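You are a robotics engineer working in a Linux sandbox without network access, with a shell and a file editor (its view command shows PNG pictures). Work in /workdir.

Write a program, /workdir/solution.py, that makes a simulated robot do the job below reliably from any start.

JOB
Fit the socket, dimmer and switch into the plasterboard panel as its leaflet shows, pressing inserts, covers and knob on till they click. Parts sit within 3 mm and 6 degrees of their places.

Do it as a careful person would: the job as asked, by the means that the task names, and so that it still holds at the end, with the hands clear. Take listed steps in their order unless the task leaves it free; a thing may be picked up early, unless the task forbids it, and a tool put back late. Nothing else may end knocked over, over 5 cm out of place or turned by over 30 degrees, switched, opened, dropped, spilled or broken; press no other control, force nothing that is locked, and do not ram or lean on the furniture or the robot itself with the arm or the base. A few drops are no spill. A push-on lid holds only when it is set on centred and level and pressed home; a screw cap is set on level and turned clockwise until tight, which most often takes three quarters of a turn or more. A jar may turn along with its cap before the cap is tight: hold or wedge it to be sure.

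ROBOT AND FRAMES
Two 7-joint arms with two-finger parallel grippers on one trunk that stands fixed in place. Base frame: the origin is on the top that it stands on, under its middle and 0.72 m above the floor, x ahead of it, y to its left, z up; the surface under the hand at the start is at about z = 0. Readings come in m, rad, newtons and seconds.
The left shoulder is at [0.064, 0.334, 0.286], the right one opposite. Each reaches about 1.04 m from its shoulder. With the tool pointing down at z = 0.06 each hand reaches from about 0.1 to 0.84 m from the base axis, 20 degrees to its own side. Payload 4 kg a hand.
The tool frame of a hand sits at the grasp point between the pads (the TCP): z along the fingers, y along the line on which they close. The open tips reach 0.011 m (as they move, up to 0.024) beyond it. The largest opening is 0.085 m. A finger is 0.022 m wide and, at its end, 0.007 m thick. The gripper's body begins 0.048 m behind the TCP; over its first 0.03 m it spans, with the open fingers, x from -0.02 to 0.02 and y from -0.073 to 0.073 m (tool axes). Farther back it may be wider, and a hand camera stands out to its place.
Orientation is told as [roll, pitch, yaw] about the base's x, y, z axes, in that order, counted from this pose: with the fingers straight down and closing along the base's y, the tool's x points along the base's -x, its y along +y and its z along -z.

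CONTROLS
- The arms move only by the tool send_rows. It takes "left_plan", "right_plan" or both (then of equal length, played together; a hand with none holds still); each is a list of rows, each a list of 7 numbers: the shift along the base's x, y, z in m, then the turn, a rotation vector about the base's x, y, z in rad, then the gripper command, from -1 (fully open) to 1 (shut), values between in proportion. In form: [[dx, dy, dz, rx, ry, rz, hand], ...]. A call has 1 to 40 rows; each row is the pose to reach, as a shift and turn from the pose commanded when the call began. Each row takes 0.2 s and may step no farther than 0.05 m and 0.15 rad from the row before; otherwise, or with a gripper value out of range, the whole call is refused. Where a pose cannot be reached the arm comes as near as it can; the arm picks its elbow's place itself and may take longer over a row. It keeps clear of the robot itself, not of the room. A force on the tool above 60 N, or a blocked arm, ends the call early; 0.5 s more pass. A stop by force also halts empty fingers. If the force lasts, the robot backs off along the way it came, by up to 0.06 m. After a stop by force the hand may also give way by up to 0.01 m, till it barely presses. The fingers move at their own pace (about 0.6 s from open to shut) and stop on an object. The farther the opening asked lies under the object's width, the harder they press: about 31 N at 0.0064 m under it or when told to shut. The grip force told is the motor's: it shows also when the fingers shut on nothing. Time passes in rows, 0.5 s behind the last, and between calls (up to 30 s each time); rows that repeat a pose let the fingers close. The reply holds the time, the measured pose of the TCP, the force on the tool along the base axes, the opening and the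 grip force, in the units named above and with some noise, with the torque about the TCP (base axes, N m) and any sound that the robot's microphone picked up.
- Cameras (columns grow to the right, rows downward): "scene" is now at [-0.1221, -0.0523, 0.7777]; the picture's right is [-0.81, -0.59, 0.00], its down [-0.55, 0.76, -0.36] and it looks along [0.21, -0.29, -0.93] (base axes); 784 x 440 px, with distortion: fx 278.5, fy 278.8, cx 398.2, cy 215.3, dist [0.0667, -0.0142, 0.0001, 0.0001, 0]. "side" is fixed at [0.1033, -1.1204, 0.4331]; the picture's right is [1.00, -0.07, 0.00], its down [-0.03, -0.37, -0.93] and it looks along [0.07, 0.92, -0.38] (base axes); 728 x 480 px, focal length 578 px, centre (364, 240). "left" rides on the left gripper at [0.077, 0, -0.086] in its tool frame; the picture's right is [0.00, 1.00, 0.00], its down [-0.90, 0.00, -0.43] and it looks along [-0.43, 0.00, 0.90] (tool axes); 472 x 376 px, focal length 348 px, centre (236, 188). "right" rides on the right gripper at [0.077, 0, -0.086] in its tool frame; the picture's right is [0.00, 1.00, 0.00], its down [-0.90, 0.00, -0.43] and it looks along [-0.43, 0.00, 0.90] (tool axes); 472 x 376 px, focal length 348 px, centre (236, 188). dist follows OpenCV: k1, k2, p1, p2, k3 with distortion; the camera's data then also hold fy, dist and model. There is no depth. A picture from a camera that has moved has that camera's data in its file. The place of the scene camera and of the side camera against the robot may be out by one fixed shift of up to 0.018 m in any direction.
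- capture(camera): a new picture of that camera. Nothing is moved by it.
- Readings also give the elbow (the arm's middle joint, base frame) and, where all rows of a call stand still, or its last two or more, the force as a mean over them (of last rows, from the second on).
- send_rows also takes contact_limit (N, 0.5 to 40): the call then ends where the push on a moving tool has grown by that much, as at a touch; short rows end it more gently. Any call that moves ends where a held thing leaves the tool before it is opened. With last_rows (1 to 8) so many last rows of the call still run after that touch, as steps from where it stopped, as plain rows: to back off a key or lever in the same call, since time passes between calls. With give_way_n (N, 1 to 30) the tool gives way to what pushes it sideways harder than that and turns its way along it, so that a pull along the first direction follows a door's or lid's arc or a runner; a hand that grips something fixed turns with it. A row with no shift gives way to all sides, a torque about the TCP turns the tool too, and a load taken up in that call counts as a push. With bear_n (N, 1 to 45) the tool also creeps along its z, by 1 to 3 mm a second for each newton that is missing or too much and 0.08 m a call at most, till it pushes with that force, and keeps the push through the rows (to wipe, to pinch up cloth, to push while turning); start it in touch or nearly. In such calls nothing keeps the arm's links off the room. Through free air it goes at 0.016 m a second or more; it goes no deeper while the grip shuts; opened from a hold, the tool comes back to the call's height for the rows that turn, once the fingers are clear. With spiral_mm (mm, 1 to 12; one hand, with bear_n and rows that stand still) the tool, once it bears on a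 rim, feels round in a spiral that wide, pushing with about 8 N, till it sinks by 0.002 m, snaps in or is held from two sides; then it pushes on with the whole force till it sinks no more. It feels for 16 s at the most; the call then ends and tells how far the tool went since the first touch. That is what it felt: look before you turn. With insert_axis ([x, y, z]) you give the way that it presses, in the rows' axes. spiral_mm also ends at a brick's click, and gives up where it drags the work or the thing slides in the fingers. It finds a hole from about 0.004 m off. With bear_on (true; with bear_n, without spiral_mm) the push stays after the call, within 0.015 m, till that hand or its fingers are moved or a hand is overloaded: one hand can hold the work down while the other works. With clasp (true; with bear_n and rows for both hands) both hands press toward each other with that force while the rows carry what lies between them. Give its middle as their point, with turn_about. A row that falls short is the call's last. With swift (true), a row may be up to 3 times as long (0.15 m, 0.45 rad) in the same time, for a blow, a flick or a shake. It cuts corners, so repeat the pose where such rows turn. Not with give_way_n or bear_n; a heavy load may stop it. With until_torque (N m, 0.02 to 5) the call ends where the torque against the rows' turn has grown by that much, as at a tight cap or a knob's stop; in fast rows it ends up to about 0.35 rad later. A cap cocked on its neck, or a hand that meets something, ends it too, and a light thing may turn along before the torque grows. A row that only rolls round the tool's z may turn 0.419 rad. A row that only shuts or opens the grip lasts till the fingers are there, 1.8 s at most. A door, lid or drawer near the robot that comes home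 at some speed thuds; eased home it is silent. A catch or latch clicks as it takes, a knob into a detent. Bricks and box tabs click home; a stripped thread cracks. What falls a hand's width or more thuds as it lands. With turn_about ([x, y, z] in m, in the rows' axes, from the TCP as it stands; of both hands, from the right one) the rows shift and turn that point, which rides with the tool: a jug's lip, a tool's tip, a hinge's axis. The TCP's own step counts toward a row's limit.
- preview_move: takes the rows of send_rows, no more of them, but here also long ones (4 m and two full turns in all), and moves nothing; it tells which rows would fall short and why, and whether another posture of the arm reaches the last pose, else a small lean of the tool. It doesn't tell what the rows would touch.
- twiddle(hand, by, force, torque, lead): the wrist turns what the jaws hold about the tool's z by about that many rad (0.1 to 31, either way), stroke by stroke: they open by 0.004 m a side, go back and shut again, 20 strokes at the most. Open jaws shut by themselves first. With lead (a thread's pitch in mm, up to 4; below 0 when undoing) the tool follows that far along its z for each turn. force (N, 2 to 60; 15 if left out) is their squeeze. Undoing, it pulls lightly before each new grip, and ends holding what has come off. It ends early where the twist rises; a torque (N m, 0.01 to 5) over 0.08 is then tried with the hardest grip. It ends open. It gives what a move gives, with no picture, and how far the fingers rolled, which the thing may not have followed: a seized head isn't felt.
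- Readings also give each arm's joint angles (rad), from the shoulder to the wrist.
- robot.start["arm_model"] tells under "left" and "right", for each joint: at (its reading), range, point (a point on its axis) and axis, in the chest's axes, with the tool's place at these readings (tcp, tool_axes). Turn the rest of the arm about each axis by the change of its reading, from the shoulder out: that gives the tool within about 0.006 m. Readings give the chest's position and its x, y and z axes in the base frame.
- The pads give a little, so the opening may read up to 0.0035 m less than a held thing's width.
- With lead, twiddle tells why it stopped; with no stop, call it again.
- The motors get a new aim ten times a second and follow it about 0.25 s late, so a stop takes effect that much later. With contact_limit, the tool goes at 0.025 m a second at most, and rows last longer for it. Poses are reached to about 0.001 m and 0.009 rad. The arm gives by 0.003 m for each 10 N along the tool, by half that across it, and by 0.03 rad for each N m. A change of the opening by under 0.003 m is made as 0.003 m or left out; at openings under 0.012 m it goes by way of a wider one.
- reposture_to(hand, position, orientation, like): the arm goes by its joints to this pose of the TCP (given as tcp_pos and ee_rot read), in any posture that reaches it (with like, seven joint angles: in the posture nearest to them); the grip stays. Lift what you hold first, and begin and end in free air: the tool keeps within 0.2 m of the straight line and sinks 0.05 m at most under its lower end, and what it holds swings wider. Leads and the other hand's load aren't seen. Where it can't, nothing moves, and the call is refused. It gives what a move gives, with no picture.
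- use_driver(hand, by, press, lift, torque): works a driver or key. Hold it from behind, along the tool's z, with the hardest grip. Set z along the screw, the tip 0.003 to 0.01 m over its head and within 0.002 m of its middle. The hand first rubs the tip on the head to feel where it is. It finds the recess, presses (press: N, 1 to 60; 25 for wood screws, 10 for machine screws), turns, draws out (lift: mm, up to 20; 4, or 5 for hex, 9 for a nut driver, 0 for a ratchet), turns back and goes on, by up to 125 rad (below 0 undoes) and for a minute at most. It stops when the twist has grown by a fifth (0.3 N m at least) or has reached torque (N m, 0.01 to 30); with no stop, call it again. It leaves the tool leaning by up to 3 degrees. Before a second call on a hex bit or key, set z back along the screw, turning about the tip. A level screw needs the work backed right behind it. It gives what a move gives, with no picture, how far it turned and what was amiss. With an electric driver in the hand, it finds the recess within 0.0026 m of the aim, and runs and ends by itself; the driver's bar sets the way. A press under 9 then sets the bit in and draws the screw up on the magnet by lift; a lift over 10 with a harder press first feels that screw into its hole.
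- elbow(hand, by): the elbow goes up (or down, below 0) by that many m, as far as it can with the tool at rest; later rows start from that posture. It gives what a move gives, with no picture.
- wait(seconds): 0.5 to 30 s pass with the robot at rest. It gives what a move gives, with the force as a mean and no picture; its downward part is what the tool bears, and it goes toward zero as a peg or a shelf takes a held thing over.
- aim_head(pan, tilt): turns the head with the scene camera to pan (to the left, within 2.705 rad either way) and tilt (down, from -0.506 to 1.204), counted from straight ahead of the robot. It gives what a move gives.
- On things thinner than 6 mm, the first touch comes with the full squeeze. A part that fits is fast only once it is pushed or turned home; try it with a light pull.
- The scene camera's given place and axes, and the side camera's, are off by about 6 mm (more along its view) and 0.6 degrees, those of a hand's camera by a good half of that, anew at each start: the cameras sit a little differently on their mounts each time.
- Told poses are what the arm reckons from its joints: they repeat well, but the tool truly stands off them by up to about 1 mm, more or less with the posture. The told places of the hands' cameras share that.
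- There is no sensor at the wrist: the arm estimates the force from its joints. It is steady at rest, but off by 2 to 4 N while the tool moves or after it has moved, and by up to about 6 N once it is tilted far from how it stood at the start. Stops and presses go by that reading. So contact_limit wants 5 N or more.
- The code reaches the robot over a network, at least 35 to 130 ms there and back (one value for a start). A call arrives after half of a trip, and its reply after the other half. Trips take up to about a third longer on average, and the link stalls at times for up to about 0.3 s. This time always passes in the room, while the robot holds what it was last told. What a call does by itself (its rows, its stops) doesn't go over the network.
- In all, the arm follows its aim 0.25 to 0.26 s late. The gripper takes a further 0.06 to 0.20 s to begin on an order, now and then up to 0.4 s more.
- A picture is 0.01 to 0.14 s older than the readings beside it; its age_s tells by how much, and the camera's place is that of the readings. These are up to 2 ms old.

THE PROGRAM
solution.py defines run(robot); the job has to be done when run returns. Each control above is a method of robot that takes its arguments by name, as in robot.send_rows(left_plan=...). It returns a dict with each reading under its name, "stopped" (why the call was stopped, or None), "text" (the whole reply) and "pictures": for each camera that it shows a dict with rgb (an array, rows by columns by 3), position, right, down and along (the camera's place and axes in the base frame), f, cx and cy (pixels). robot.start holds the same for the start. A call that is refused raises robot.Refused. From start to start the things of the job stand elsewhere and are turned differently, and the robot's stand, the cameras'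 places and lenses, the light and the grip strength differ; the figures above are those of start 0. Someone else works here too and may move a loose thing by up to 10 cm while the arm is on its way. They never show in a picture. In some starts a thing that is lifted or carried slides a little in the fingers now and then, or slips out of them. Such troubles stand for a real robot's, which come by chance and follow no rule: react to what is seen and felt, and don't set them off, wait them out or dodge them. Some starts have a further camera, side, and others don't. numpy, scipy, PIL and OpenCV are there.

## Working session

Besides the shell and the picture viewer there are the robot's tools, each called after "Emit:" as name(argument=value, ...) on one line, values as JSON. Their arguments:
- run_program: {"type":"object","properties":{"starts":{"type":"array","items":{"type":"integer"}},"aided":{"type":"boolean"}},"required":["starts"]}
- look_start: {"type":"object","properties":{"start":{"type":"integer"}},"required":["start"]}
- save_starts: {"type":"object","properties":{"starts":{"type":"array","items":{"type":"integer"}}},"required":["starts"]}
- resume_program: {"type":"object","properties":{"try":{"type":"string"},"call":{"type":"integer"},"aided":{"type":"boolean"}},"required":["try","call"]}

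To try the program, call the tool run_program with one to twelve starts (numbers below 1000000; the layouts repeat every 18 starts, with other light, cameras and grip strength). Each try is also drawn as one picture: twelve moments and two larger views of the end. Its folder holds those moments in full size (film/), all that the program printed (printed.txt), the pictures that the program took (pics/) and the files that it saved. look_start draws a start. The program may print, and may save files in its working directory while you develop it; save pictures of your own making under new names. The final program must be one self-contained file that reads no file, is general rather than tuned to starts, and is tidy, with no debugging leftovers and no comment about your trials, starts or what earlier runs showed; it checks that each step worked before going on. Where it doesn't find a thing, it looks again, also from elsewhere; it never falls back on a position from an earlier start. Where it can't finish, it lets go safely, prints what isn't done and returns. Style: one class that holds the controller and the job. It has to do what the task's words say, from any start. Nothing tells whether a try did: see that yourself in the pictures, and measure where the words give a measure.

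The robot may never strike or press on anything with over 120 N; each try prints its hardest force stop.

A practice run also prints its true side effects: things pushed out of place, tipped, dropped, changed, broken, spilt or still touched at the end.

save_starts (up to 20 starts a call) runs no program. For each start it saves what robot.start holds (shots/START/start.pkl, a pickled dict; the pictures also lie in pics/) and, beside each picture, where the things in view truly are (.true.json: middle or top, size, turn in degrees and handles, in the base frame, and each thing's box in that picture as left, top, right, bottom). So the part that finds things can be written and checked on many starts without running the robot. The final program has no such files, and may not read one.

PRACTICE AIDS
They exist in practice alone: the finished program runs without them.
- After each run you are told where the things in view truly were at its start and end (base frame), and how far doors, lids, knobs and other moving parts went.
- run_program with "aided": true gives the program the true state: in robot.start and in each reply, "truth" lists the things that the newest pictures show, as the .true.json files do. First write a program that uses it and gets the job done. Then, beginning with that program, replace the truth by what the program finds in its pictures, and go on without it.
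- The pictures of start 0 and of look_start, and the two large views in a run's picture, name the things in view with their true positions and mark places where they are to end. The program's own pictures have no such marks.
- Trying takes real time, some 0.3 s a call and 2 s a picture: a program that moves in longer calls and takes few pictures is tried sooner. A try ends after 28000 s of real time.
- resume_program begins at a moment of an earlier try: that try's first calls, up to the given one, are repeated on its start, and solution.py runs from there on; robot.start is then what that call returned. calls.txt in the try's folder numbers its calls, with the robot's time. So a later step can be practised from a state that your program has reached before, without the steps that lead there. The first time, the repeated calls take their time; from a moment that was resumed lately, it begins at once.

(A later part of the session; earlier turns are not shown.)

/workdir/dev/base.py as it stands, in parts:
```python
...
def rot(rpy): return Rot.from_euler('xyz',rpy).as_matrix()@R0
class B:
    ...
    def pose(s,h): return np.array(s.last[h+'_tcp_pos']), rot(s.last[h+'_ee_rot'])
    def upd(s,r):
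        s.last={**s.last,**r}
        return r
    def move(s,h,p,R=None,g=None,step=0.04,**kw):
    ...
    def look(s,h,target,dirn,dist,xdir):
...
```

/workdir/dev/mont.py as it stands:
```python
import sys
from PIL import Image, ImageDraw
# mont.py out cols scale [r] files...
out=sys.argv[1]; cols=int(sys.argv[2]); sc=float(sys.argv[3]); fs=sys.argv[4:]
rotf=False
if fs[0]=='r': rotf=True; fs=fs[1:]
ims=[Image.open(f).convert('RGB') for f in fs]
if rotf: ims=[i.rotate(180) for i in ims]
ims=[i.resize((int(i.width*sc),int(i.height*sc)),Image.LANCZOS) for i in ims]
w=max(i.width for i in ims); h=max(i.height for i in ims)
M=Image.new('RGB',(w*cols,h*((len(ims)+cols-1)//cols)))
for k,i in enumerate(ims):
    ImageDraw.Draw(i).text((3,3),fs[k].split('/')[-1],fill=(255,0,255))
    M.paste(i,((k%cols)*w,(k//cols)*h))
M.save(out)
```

View /workdir/pics/a.png

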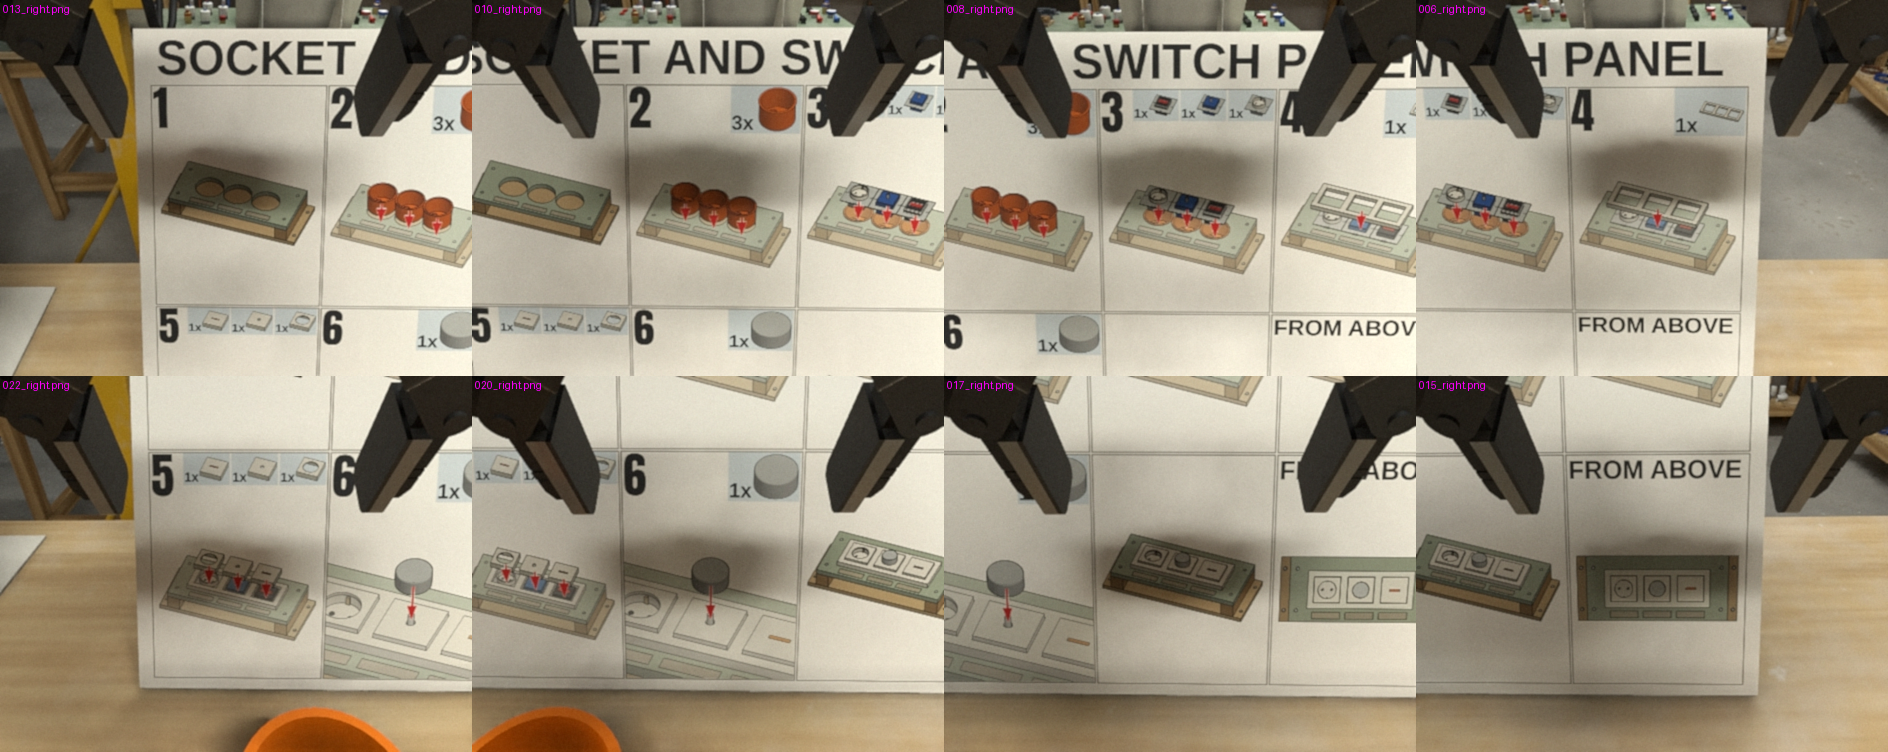

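View /workdir/pics/b.png

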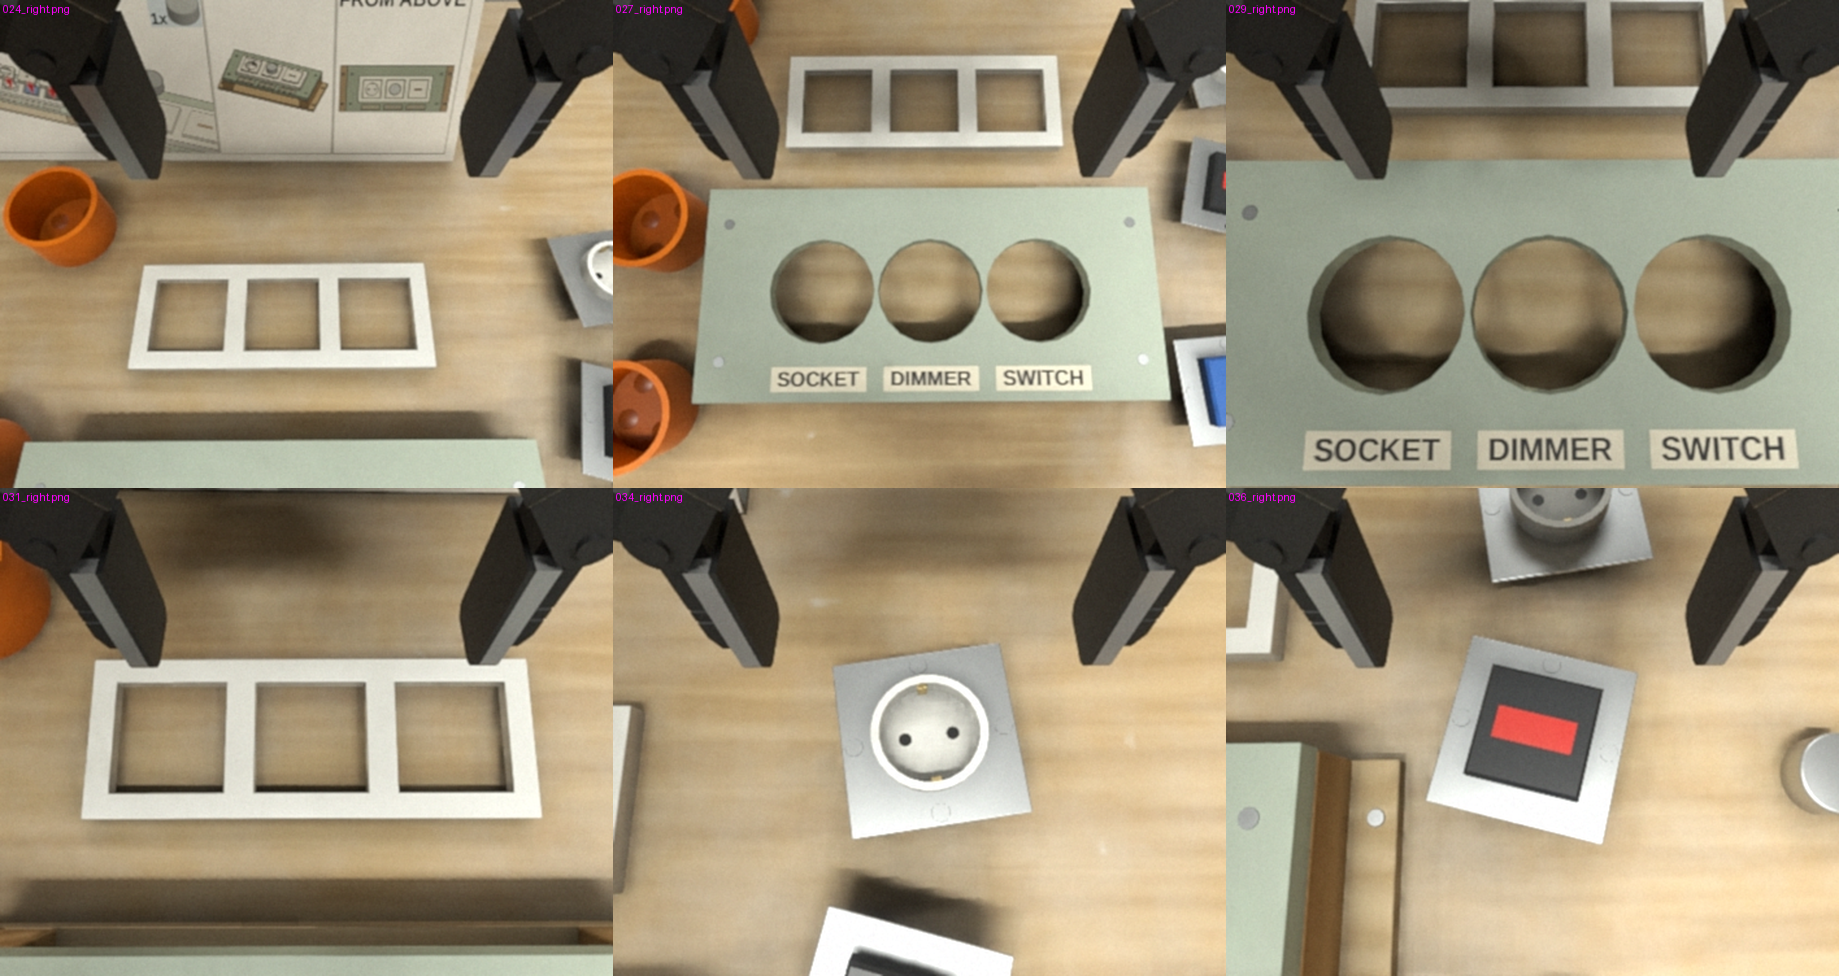

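View /workdir/runs/005_start0/film.png

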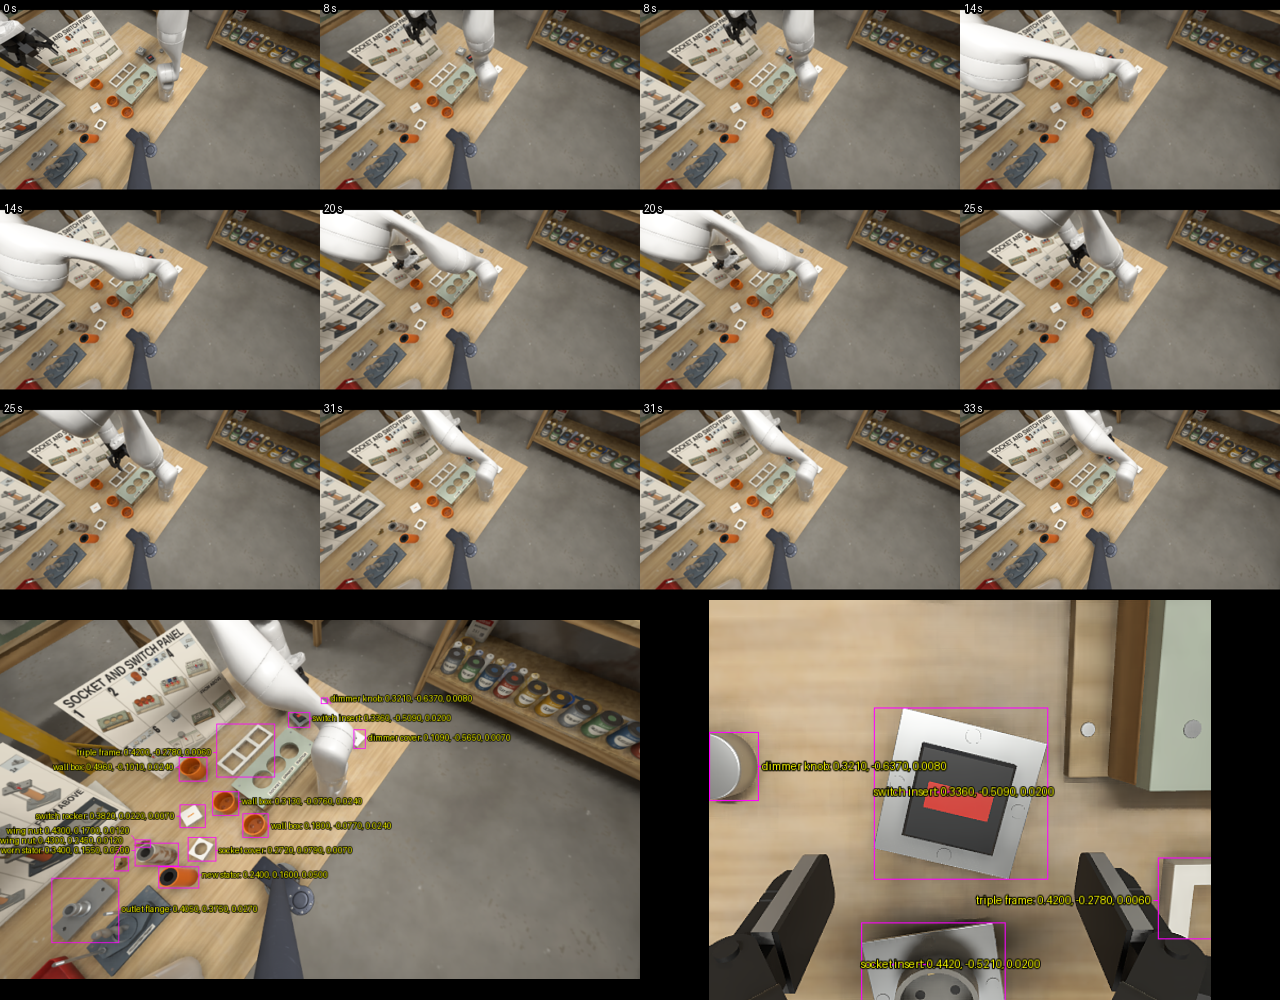

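```bash
cd /workdir; python3 - <<'E'
from PIL import Image
P='runs/005_start0/pics/'
def c(f,box): 
    return Image.open(P+f).rotate(180).crop(box).resize((800,600),Image.LANCZOS)
M=Image.new('RGB',(1600,1800))
for k,(f,b) in enumerate([('013_right.png',(312,150,472,270)),('010_right.png',(312,150,472,270)),('008_right.png',(312,150,472,270)),('022_right.png',(155,155,315,275)),('020_right.png',(312,140,472,260)),('017_right.png',(312,150,472,270))]):
    M.paste(c(f,b),((k%2)*800,(k//2)*600))
M.save('pics/a.png')
E
cat dev/base.py > solution.py; cat >> solution.py <<'E'
def run(robot):
    b=B(robot)
    b.move('right',[0.25,-0.66,0.2])
    b.look('right',[0.194,-0.488,0.03],[0.0,0.3,-1],0.17,[0,1,0])
    b.look('right',[0.194,-0.488,0.03],[0.0,1,-0.9],0.19,[0,1,0])
    b.look('right',[0.336,-0.509,0.03],[0.0,1,-0.9],0.19,[0,1,0])
    b.look('right',[0.442,-0.521,0.03],[0.0,1,-0.9],0.19,[0,1,0])
    b.move('right',[0.35,-0.66,0.2],rot([0,0,0]))
    b.look('right',[0.321,-0.637,0.016],[0.3,0,-1],0.16,[1,0,0])
    b.move('right',[0.25,-0.66,0.2],rot([0,0,0]))
    b.look('right',[0.109,-0.565,0.014],[0.3,0,-1],0.16,[1,0,0])
    b.move('right',[0.25,-0.66,0.3],rot([0,0,0]))
    b.move('left',[0.36,-0.05,0.25])
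    b.look('left',[0.313,-0.076,0.04],[0.1,0,-1],0.17,[1,0,0])
    b.look('left',[0.313,-0.076,0.04],[0.6,0,-1],0.19,[1,0,0])
    b.look('left',[0.382,0.022,0.014],[0.3,0,-1],0.17,[1,0,0])
    b.move('left',[0.3,0.05,0.15])
    b.look('left',[0.272,0.079,0.014],[0.3,0,-1],0.19,[1,0,0])
    b.move('left',[0.3,0.05,0.25])
E
```

```text
(no output)
```

View /workdir/pics/a.png

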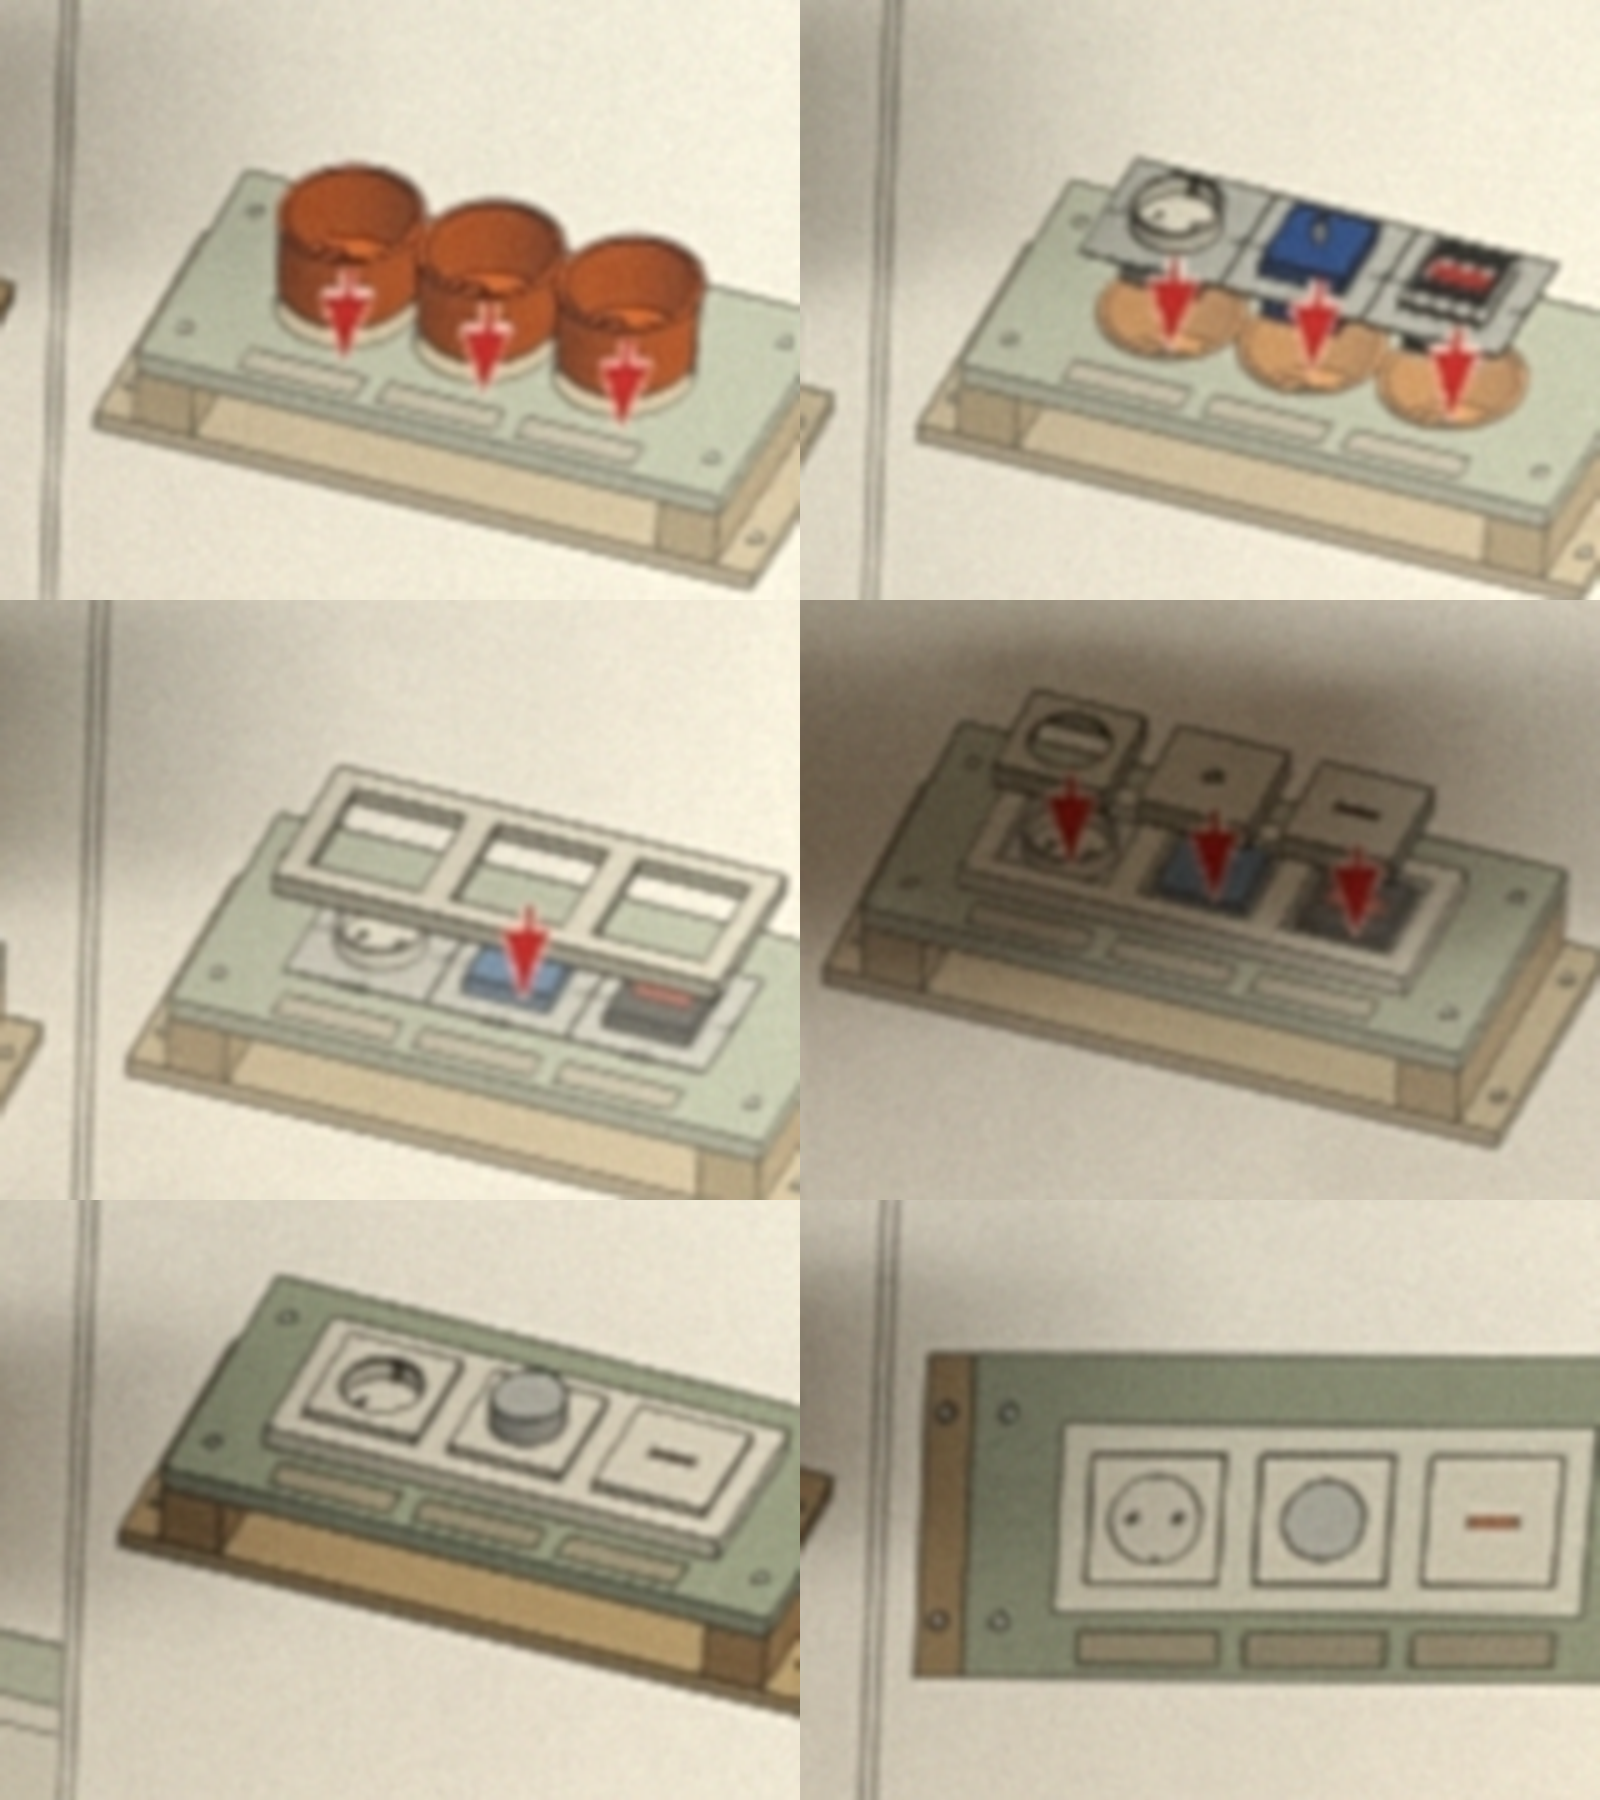

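Emit:
run_program(starts=[0], aided=true)

```text
start 0: the program ran to its end; ended at 33 s after 27 calls; force stops 0; side effects: none; picture: runs/006_start0/film.png
truly, at the start (base frame, m): wall box middle [0.18, -0.077, 0.024], turned -109.0 degrees; wall box middle [0.313, -0.076, 0.024], turned -74.0 degrees; wall box middle [0.496, -0.101, 0.024], turned -74.0 degrees; triple frame middle [0.42, -0.278, 0.006], turned -90.0 degrees; socket insert middle [0.442, -0.521, 0.02], turned -82.0 degrees; dimmer insert middle [0.194, -0.488, 0.028], turned -86.0 degrees; switch insert middle [0.336, -0.509, 0.02], turned -104.0 degrees; socket cover middle [0.272, 0.079, 0.007], turned -79.0 degrees; dimmer cover middle [0.109, -0.565, 0.007], turned -94.0 degrees; switch rocker middle [0.382, 0.022, 0.007], turned -106.0 degrees; dimmer knob middle [0.321, -0.637, 0.008], turned -76.0 degrees; worn stator middle [0.34, 0.155, 0.05], turned -90.0 degrees; panel leaflet middle [0.662, -0.22, 0.133], turned -91.0 degrees; wing nut middle [0.43, 0.17, 0.012], turned -120.0 degrees; new stator middle [0.24, 0.16, 0.05], turned -90.0 degrees
truly, at the end (base frame, m): wall box middle [0.18, -0.077, 0.024], turned -109.0 degrees; wall box middle [0.313, -0.076, 0.024], turned -74.0 degrees; wall box middle [0.496, -0.101, 0.024], turned -74.0 degrees; triple frame middle [0.42, -0.278, 0.006], turned -90.0 degrees; socket insert middle [0.442, -0.521, 0.02], turned -82.0 degrees; dimmer insert middle [0.194, -0.488, 0.028], turned -86.0 degrees; switch insert middle [0.336, -0.509, 0.02], turned -104.0 degrees; socket cover middle [0.272, 0.079, 0.007], turned -79.0 degrees; dimmer cover middle [0.109, -0.565, 0.007], turned -94.0 degrees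; switch rocker middle [0.382, 0.022, 0.007], turned -106.0 degrees; dimmer knob middle [0.321, -0.637, 0.008], turned -76.0 degrees; worn stator middle [0.34, 0.155, 0.05], turned -90.0 degrees; new stator middle [0.24, 0.16, 0.05], turned -90.0 degrees; wing nut middle [0.43, 0.17, 0.012], turned -120.0 degrees; wing nut middle [0.43, 0.245, 0.012], turned -70.0 degrees; outlet flange middle [0.405, 0.375, 0.027], turned -87.0 degrees
 ] [0.007, -0.398, 1.564] F [-1.4, 0.1, -2.5] open 0.0852 None [] q [-1.14, 0.634, -0.379, 1.845, -0.059, 0.99, -0.74] t 8.5
move right [ 0.442  -0.5581  0.1074] -> [ 0.4418 -0.5584  0.1074] [-0.003, -0.393, 1.578] F [-1.2, -0.4, -2.0] open 0.0852 None [] q [-0.963, 0.766, -0.375, 1.555, -0.058, 1.103, -0.876] t 10.0
move right [ 0.35 -0.66  0.2 ] -> [ 0.3491 -0.66    0.2006] [0.003, 0.0, 0.0] F [-1.5, 0.7, -0.8] open 0.0852 None [] q [-0.738, 0.414, 0.166, 1.698, -0.08, 1.038, -2.211] t 13.6
move right [ 0.3382 -0.637   0.0726] -> [ 0.3386 -0.6373  0.0723] [-0.003, 0.15, 0.0] F [-2.8, -0.6, -1.1] open 0.0852 None [] q [-0.628, 0.641, 0.194, 1.836, -0.009, 0.778, -2.346] t 15.0
move right [ 0.25 -0.66  0.2 ] -> [ 0.2507 -0.6588  0.199 ] [0.0, 0.0, 0.002] F [-1.3, 0.8, -1.1] open 0.0852 None [] q [-0.913, 0.293, 0.173, 1.888, -0.061, 0.963, -2.028] t 17.3
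move right [ 0.1262 -0.565   0.0706] -> [ 0.1253 -0.5665  0.071 ] [-0.002, 0.152, -0.003] F [-2.1, -1.6, 0.9] open 0.0852 None [] q [-0.93, 0.394, 0.257, 2.431, 0.112, 0.389, -2.079] t 19.9
move right [ 0.25 -0.66  0.3 ] -> [ 0.2502 -0.6595  0.3004] [-0.002, 0.005, -0.002] F [-3.2, 0.5, -1.3] open 0.0852 None [] q [-0.846, 0.187, 0.244, 1.676, -0.042, 1.286, -2.044] t 22.9
move left [ 0.36 -0.05  0.25] -> [ 0.3604 -0.0496  0.2497] [0.004, 0.0, -0.001] F [-0.9, 0.5, 1.1] open 0.0852 None [] q [0.932, 0.463, 0.051, 1.442, -0.023, 1.239, 2.264] t 24.3
move left [ 0.3396 -0.076   0.1023] -> [ 0.3393 -0.0764  0.1028] [-0.002, 0.347, 0.005] F [-0.4, -0.5, -1.0] open 0.0852 None [] q [0.798, 0.806, -0.023, 1.388, -0.253, 1.201, 2.445] t 25.8
move left [ 0.3003 -0.076   0.1248] -> [ 0.3009 -0.076   0.1246] [-0.001, -0.1, -0.002] F [-0.9, 0.7, -0.3] open 0.0852 None [] q [1.185, 0.557, 0.141, 1.749, 0.016, 0.789, 2.066] t 27.3
move left [0.3963 0.022  0.0802] -> [0.3953 0.0221 0.0795] [0.0, 0.157, -0.007] F [-1.1, 0.3, 0.5] open 0.0852 None [] q [0.686, 0.698, 0.019, 1.662, -0.138, 0.913, 2.569] t 28.9
move left [0.3  0.05 0.15] -> [0.3005 0.0503 0.1508] [0.002, 0.15, -0.007] F [-0.9, 0.7, -0.6] open 0.0852 None [] q [0.778, 0.417, 0.01, 1.901, -0.133, 0.939, 2.464] t 30.5
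move left [0.2805 0.079  0.0994] -> [0.2797 0.0789 0.0989] [0.002, 0.154, 0.0] F [-0.2, -0.8, 1.5] open 0.0852 None [] q [0.761, 0.461, 0.012, 2.072, -0.164, 0.73, 2.52] t 31.6
move left [0.3  0.05 0.25] -> [0.3004 0.0495 0.2504] [0.002, 0.15, 0.002] F [0.1, 0.3, -1.2] open 0.0852 None [] q [0.798, 0.281, 0.035, 1.73, -0.12, 1.244, 2.421] t 33.2
```

```bash
cd /workdir; P=runs/006_start0/pics; python3 dev/mont.py pics/b.png 4 1.0 r $(ls $P/*.png | grep -v 000_); head -5 runs/006_start0/printed.txt
```

```text
move right [ 0.25 -0.66  0.2 ] -> [ 0.2506 -0.6601  0.1998] [0.0, 0.002, 0.0] F [-3.3, -1.2, -0.9] open 0.0852 None [] q [-0.7, 0.307, 0.45, 1.892, -0.159, 0.977, -1.922] t 1.8
move right [ 0.194  -0.4737  0.0962] -> [ 0.2034 -0.5048  0.1135] [-0.019, 0.131, 1.309] F [-0.7, 0.2, 0.0] open 0.0852 None [] q [-0.819, 0.147, -0.084, 2.536, 0.311, 0.4, -1.379] t 4.9
move right [ 0.194  -0.5251  0.1074] -> [ 0.1941 -0.5255  0.1084] [0.0, -0.398, 1.567] F [-1.5, 0.1, -1.7] open 0.0852 None [] q [-1.442, 0.483, -0.356, 2.149, -0.021, 0.892, -0.464] t 6.9
move right [ 0.336  -0.5461  0.1074] -> [ 0.3367 -0.546   0.107 ] [0.007, -0.398, 1.564] F [-1.4, 0.1, -2.5] open 0.0852 None [] q [-1.14, 0.634, -0.379, 1.845, -0.059, 0.99, -0.74] t 8.5
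move right [ 0.442  -0.5581  0.1074] -> [ 0.4418 -0.5584  0.1074] [-0.003, -0.393, 1.578] F [-1.2, -0.4, -2.0] open 0.0852 None [] q [-0.963, 0.766, -0.375, 1.555, -0.058, 1.103, -0.876] t 10.0
```

View /workdir/pics/b.png

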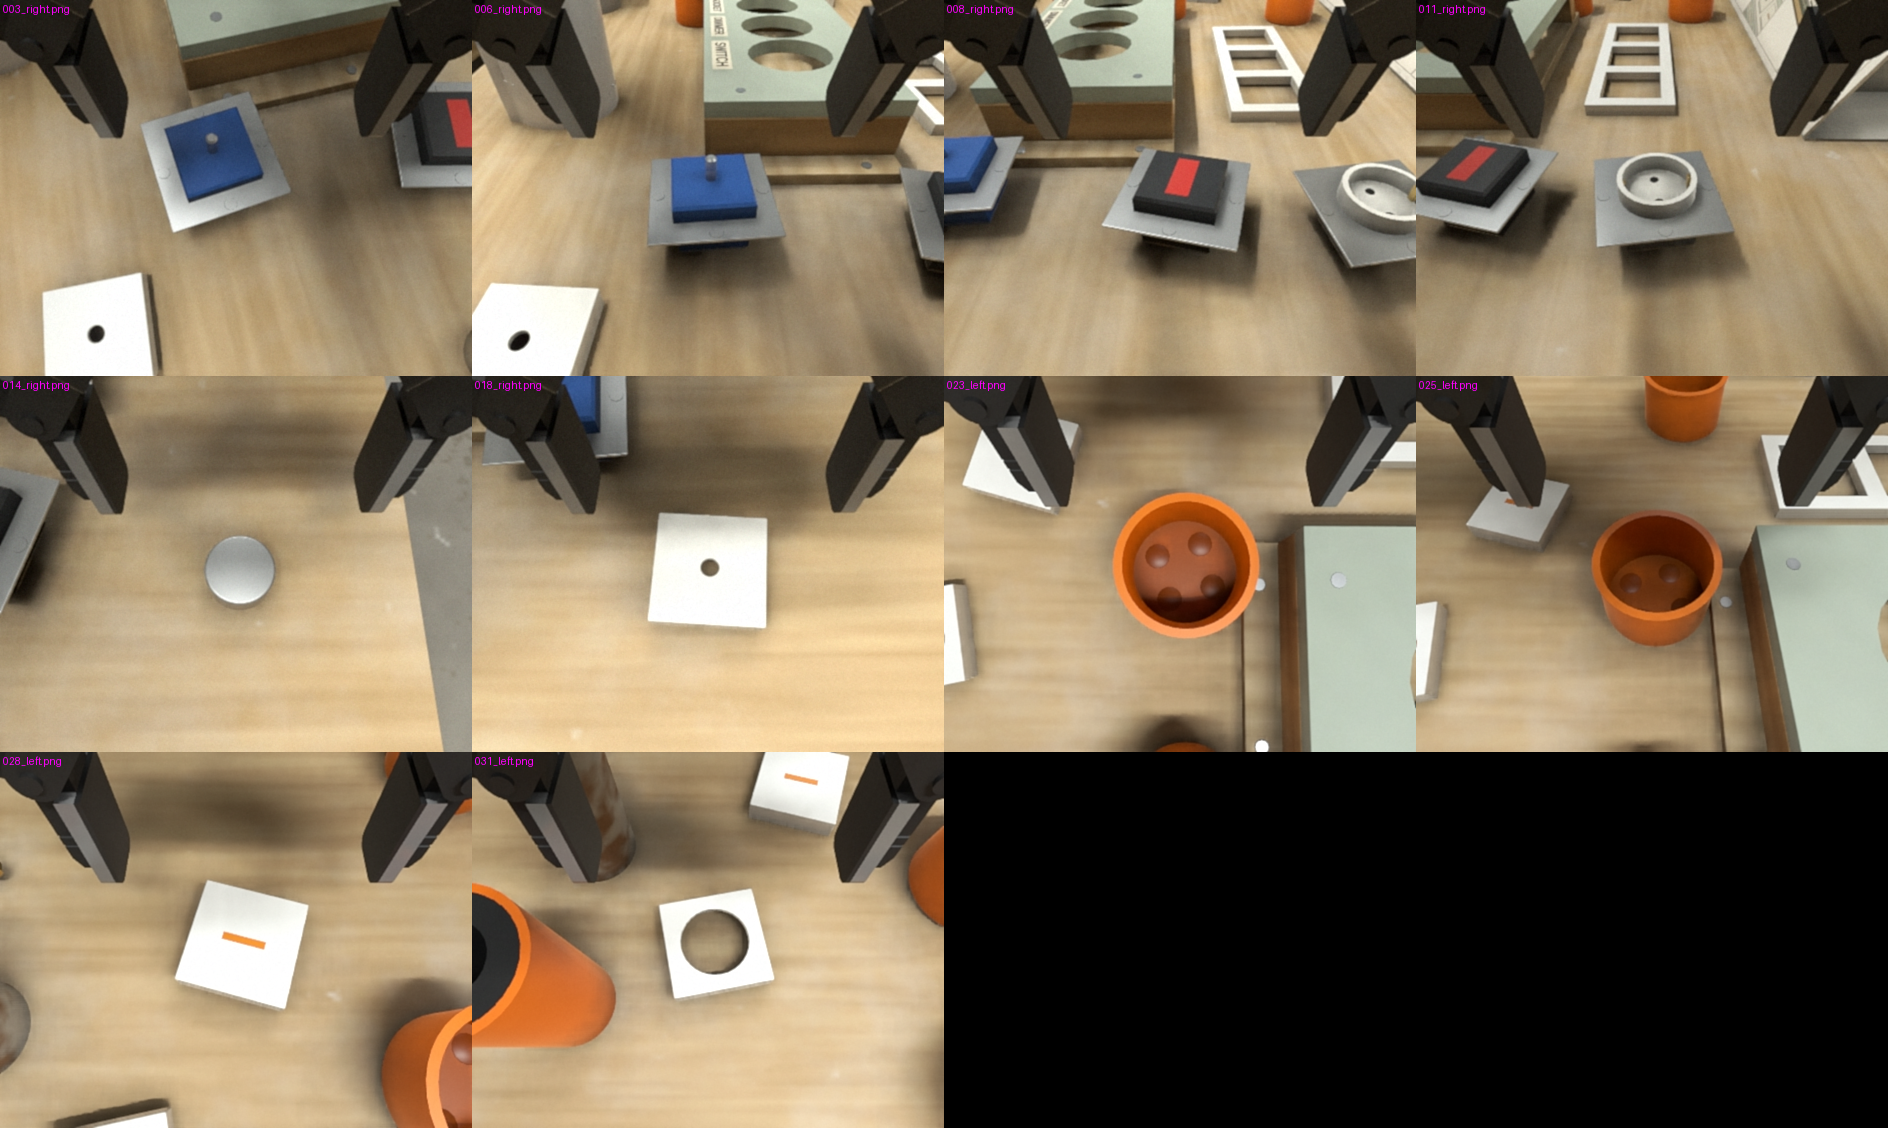

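```bash
cd /workdir; cat dev/base.py > solution.py; cat >> solution.py <<'E'
def run(robot):
    b=B(robot)
    log=[]
    def cap(h):
        p=b.cap(h); log.append((h,{k:v for k,v in b.last.items() if k not in('pictures','truth')},p))
    def prev(h,p,R):
        p0,Ra=b.pose(h)
        d=np.array(p)-p0; w=Rot.from_matrix(R@Ra.T).as_rotvec()
        r=robot.preview_move(**{h+'_plan':[list(map(float,[*d,*w,-1]))]})
        print('PREVIEW',p,{k:v for k,v in r.items()})
    b.move('left',[0.40,0.25,0.40])
    b.move('right',[0.25,-0.66,0.25],rot([0,0,1.0]))
    b.move('right',[0.25,-0.66,0.25],rot([0,0,2.0]))
    prev('right',[0.088,-0.439,0.055],rot([0,0,1.9]))
    prev('right',[0.128,-0.524,0.055],rot([0,0,1.9]))
    prev('right',[0.15,-0.443,0.055],rot([0,0,1.9]))
    prev('right',[0.9,-0.9,0.055],rot([0,0,1.9]))
    prev('right',[0.25,-0.66,0.25],rot([0,0,-0.9]))
    b.move('right',[0.25,-0.66,0.10],rot([0,0,1.5708]))
    b.cap('side')
    b.move('right',[0.25,-0.66,0.10],rot([0,0,3.14]))
    b.cap('side')
    for w in (0.085,0.075,0.065,0.055,0.045,0.035,0.02,0.0):
        g=1-2*w/0.085
        b.move('right',[0.23,-0.68,0.035],g=g)
        b.move('right',[0.23,-0.68,0.035],g=g)
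        cap('right')
        r=b.move('right',[0.23,-0.68,0.0],contact_limit=6,step=0.004)
        if w==0.085: print(r['text'],list(r))
        r=b.upd(robot.wait(seconds=0.5)); print('  rest',r['right_tcp_pos'],r['right_ft_force'],r['right_opening'])
    b.move('right',[0.25,-0.66,0.25],g=-1)
    c=np.array([0.29,-0.275,0.055])
    for yaw,d in ((3.14,0.2),(3.14,0.12),(2.4,0.15),(1.57,0.2),(1.57,0.12),(0.8,0.15),(1.57,0.17),(2.4,0.2),(3.14,0.16),(3.9,0.15),(4.71,0.2),(4.71,0.12),(5.4,0.16)):
        R=rot([0,0,yaw])
        off=0.077-(d+0.086)*0.36
        p=c+np.array([0,0,d])-R[:,0]*off
        b.move('right',p,R)
        cap('right')
    pickle.dump(log,open('log.pkl','wb'))
E
```

```text
(no output)
```

Emit:
run_program(starts=[0])

```text
start 0: the program ran to its end; ended at 84 s after 79 calls; force stops 0; side effects: none; picture: runs/007_start0/film.png
truly, at the start (base frame, m): wall box middle [0.18, -0.077, 0.024], turned -109.0 degrees; wall box middle [0.313, -0.076, 0.024], turned -74.0 degrees; wall box middle [0.496, -0.101, 0.024], turned -74.0 degrees; triple frame middle [0.42, -0.278, 0.006], turned -90.0 degrees; socket insert middle [0.442, -0.521, 0.02], turned -82.0 degrees; dimmer insert middle [0.194, -0.488, 0.028], turned -86.0 degrees; switch insert middle [0.336, -0.509, 0.02], turned -104.0 degrees; socket cover middle [0.272, 0.079, 0.007], turned -79.0 degrees; dimmer cover middle [0.109, -0.565, 0.007], turned -94.0 degrees; switch rocker middle [0.382, 0.022, 0.007], turned -106.0 degrees; dimmer knob middle [0.321, -0.637, 0.008], turned -76.0 degrees; worn stator middle [0.34, 0.155, 0.05], turned -90.0 degrees; panel leaflet middle [0.662, -0.22, 0.133], turned -91.0 degrees; wing nut middle [0.43, 0.17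, 0.012], turned -120.0 degrees; new stator middle [0.24, 0.16, 0.05], turned -90.0 degrees
truly, at the end (base frame, m): wall box middle [0.18, -0.077, 0.024], turned -109.0 degrees; wall box middle [0.313, -0.076, 0.024], turned -74.0 degrees; wall box middle [0.496, -0.101, 0.024], turned -74.0 degrees; triple frame middle [0.42, -0.278, 0.006], turned -90.0 degrees; socket insert middle [0.442, -0.521, 0.02], turned -82.0 degrees; dimmer insert middle [0.194, -0.488, 0.028], turned -86.0 degrees; switch insert middle [0.336, -0.509, 0.02], turned -104.0 degrees; socket cover middle [0.272, 0.079, 0.007], turned -79.0 degrees; dimmer cover middle [0.109, -0.565, 0.007], turned -94.0 degrees; switch rocker middle [0.382, 0.022, 0.007], turned -106.0 degrees; dimmer knob middle [0.321, -0.637, 0.008], turned -76.0 degrees; worn stator middle [0.34, 0.155, 0.05], turned -90.0 degrees; wing nut middle [0.43, 0.245, 0.012], turned -70.0 degrees; new stator middle [0.24, 0.16, 0.05], turned -90.0 degrees; panel leaflet middle [0.662, -0.22, 0.133], turned -91.0 degrees; wing nut middle [0.43, 0.17, 0.012], turned -120.0 degrees
, 0.065, 1.121, 0.979] t 57.0
move right [ 0.316 -0.275  0.255] -> [ 0.3155 -0.2765  0.2552] [-0.003, 0.0, 3.138] F [-1.6, 0.7, -0.5] open 0.0852 None [] q [-0.724, -0.04, -0.873, 2.063, -0.038, 1.105, -0.134] t 60.4
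move right [ 0.2872 -0.275   0.175 ] -> [ 0.2877 -0.2746  0.175 ] [-0.002, -0.002, 3.138] F [-2.2, 0.5, -0.4] open 0.0852 None [] q [-0.637, 0.082, -0.904, 2.304, 0.086, 0.789, -0.328] t 61.8
move right [ 0.2959 -0.2804  0.205 ] -> [ 0.2962 -0.2798  0.2051] [0.002, 0.004, 2.403] F [-1.6, 0.4, -1.1] open 0.0852 None [] q [-0.621, 0.003, -0.819, 2.227, 0.009, 0.911, -0.941] t 64.5
move right [ 0.29  -0.301  0.255] -> [ 0.2893 -0.3008  0.2549] [0.0, 0.0, 1.564] F [-3.1, 0.7, -2.2] open 0.0852 None [] q [-0.808, -0.157, -0.785, 2.131, -0.122, 1.126, -1.496] t 66.6
move right [ 0.29   -0.2722  0.175 ] -> [ 0.2903 -0.272   0.175 ] [0.004, -0.005, 1.574] F [-1.8, 0.2, -0.9] open 0.0852 None [] q [-0.679, 0.103, -0.965, 2.295, 0.112, 0.792, -1.929] t 68.0
move right [ 0.2845 -0.2807  0.205 ] -> [ 0.284  -0.2808  0.2055] [0.0, 0.004, 0.799] F [-1.9, 0.2, -1.8] open 0.0852 None [] q [-0.695, -0.04, -0.86, 2.25, -0.035, 0.92, -2.485] t 70.2
move right [ 0.29   -0.2902  0.225 ] -> [ 0.2904 -0.2904  0.2245] [-0.001, 0.0, 1.572] F [-1.9, -0.8, -1.4] open 0.0852 None [] q [-0.642, -0.075, -0.74, 2.201, -0.061, 0.995, -1.632] t 72.2
move right [ 0.3091 -0.2925  0.255 ] -> [ 0.3089 -0.2923  0.2552] [-0.003, 0.0, 2.403] F [-2.2, 0.5, -1.1] open 0.0852 None [] q [-0.557, -0.072, -0.644, 2.091, -0.051, 1.105, -0.799] t 74.4
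move right [ 0.3016 -0.275   0.215 ] -> [ 0.3013 -0.2754  0.2143] [0.004, 0.0, 3.137] F [-1.9, -1.4, -0.5] open 0.0852 None [] q [-0.457, -0.002, -0.667, 2.192, 0.003, 0.951, -0.218] t 76.5
move right [ 0.2958 -0.2695  0.205 ] -> [ 0.296  -0.2692  0.2053] [-0.004, -0.004, -2.383] F [-0.8, -0.3, -0.5] open 0.0852 None [] q [-0.426, 0.01, -0.665, 2.218, 0.007, 0.92, 0.515] t 78.5
move right [ 0.2901 -0.249   0.255 ] -> [ 0.2903 -0.2489  0.2549] [0.003, 0.007, -1.574] F [-0.9, -0.2, -0.7] open 0.0852 None [] q [-0.431, -0.099, -0.677, 2.108, -0.077, 1.108, 1.356] t 80.6
move right [ 0.29   -0.2778  0.175 ] -> [ 0.2903 -0.2772  0.1754] [-0.005, 0.002, -1.573] F [-1.5, 0.3, -0.4] open 0.0852 None [] q [-0.424, 0.066, -0.665, 2.3, 0.052, 0.794, 1.292] t 82.0
move right [ 0.2827 -0.2661  0.215 ] -> [ 0.2826 -0.2669  0.215 ] [0.007, -0.005, -0.883] F [-2.3, -0.1, -1.3] open 0.0852 None [] q [-0.424, -0.065, -0.649, 2.236, -0.045, 0.948, 2.059] t 84.0
```

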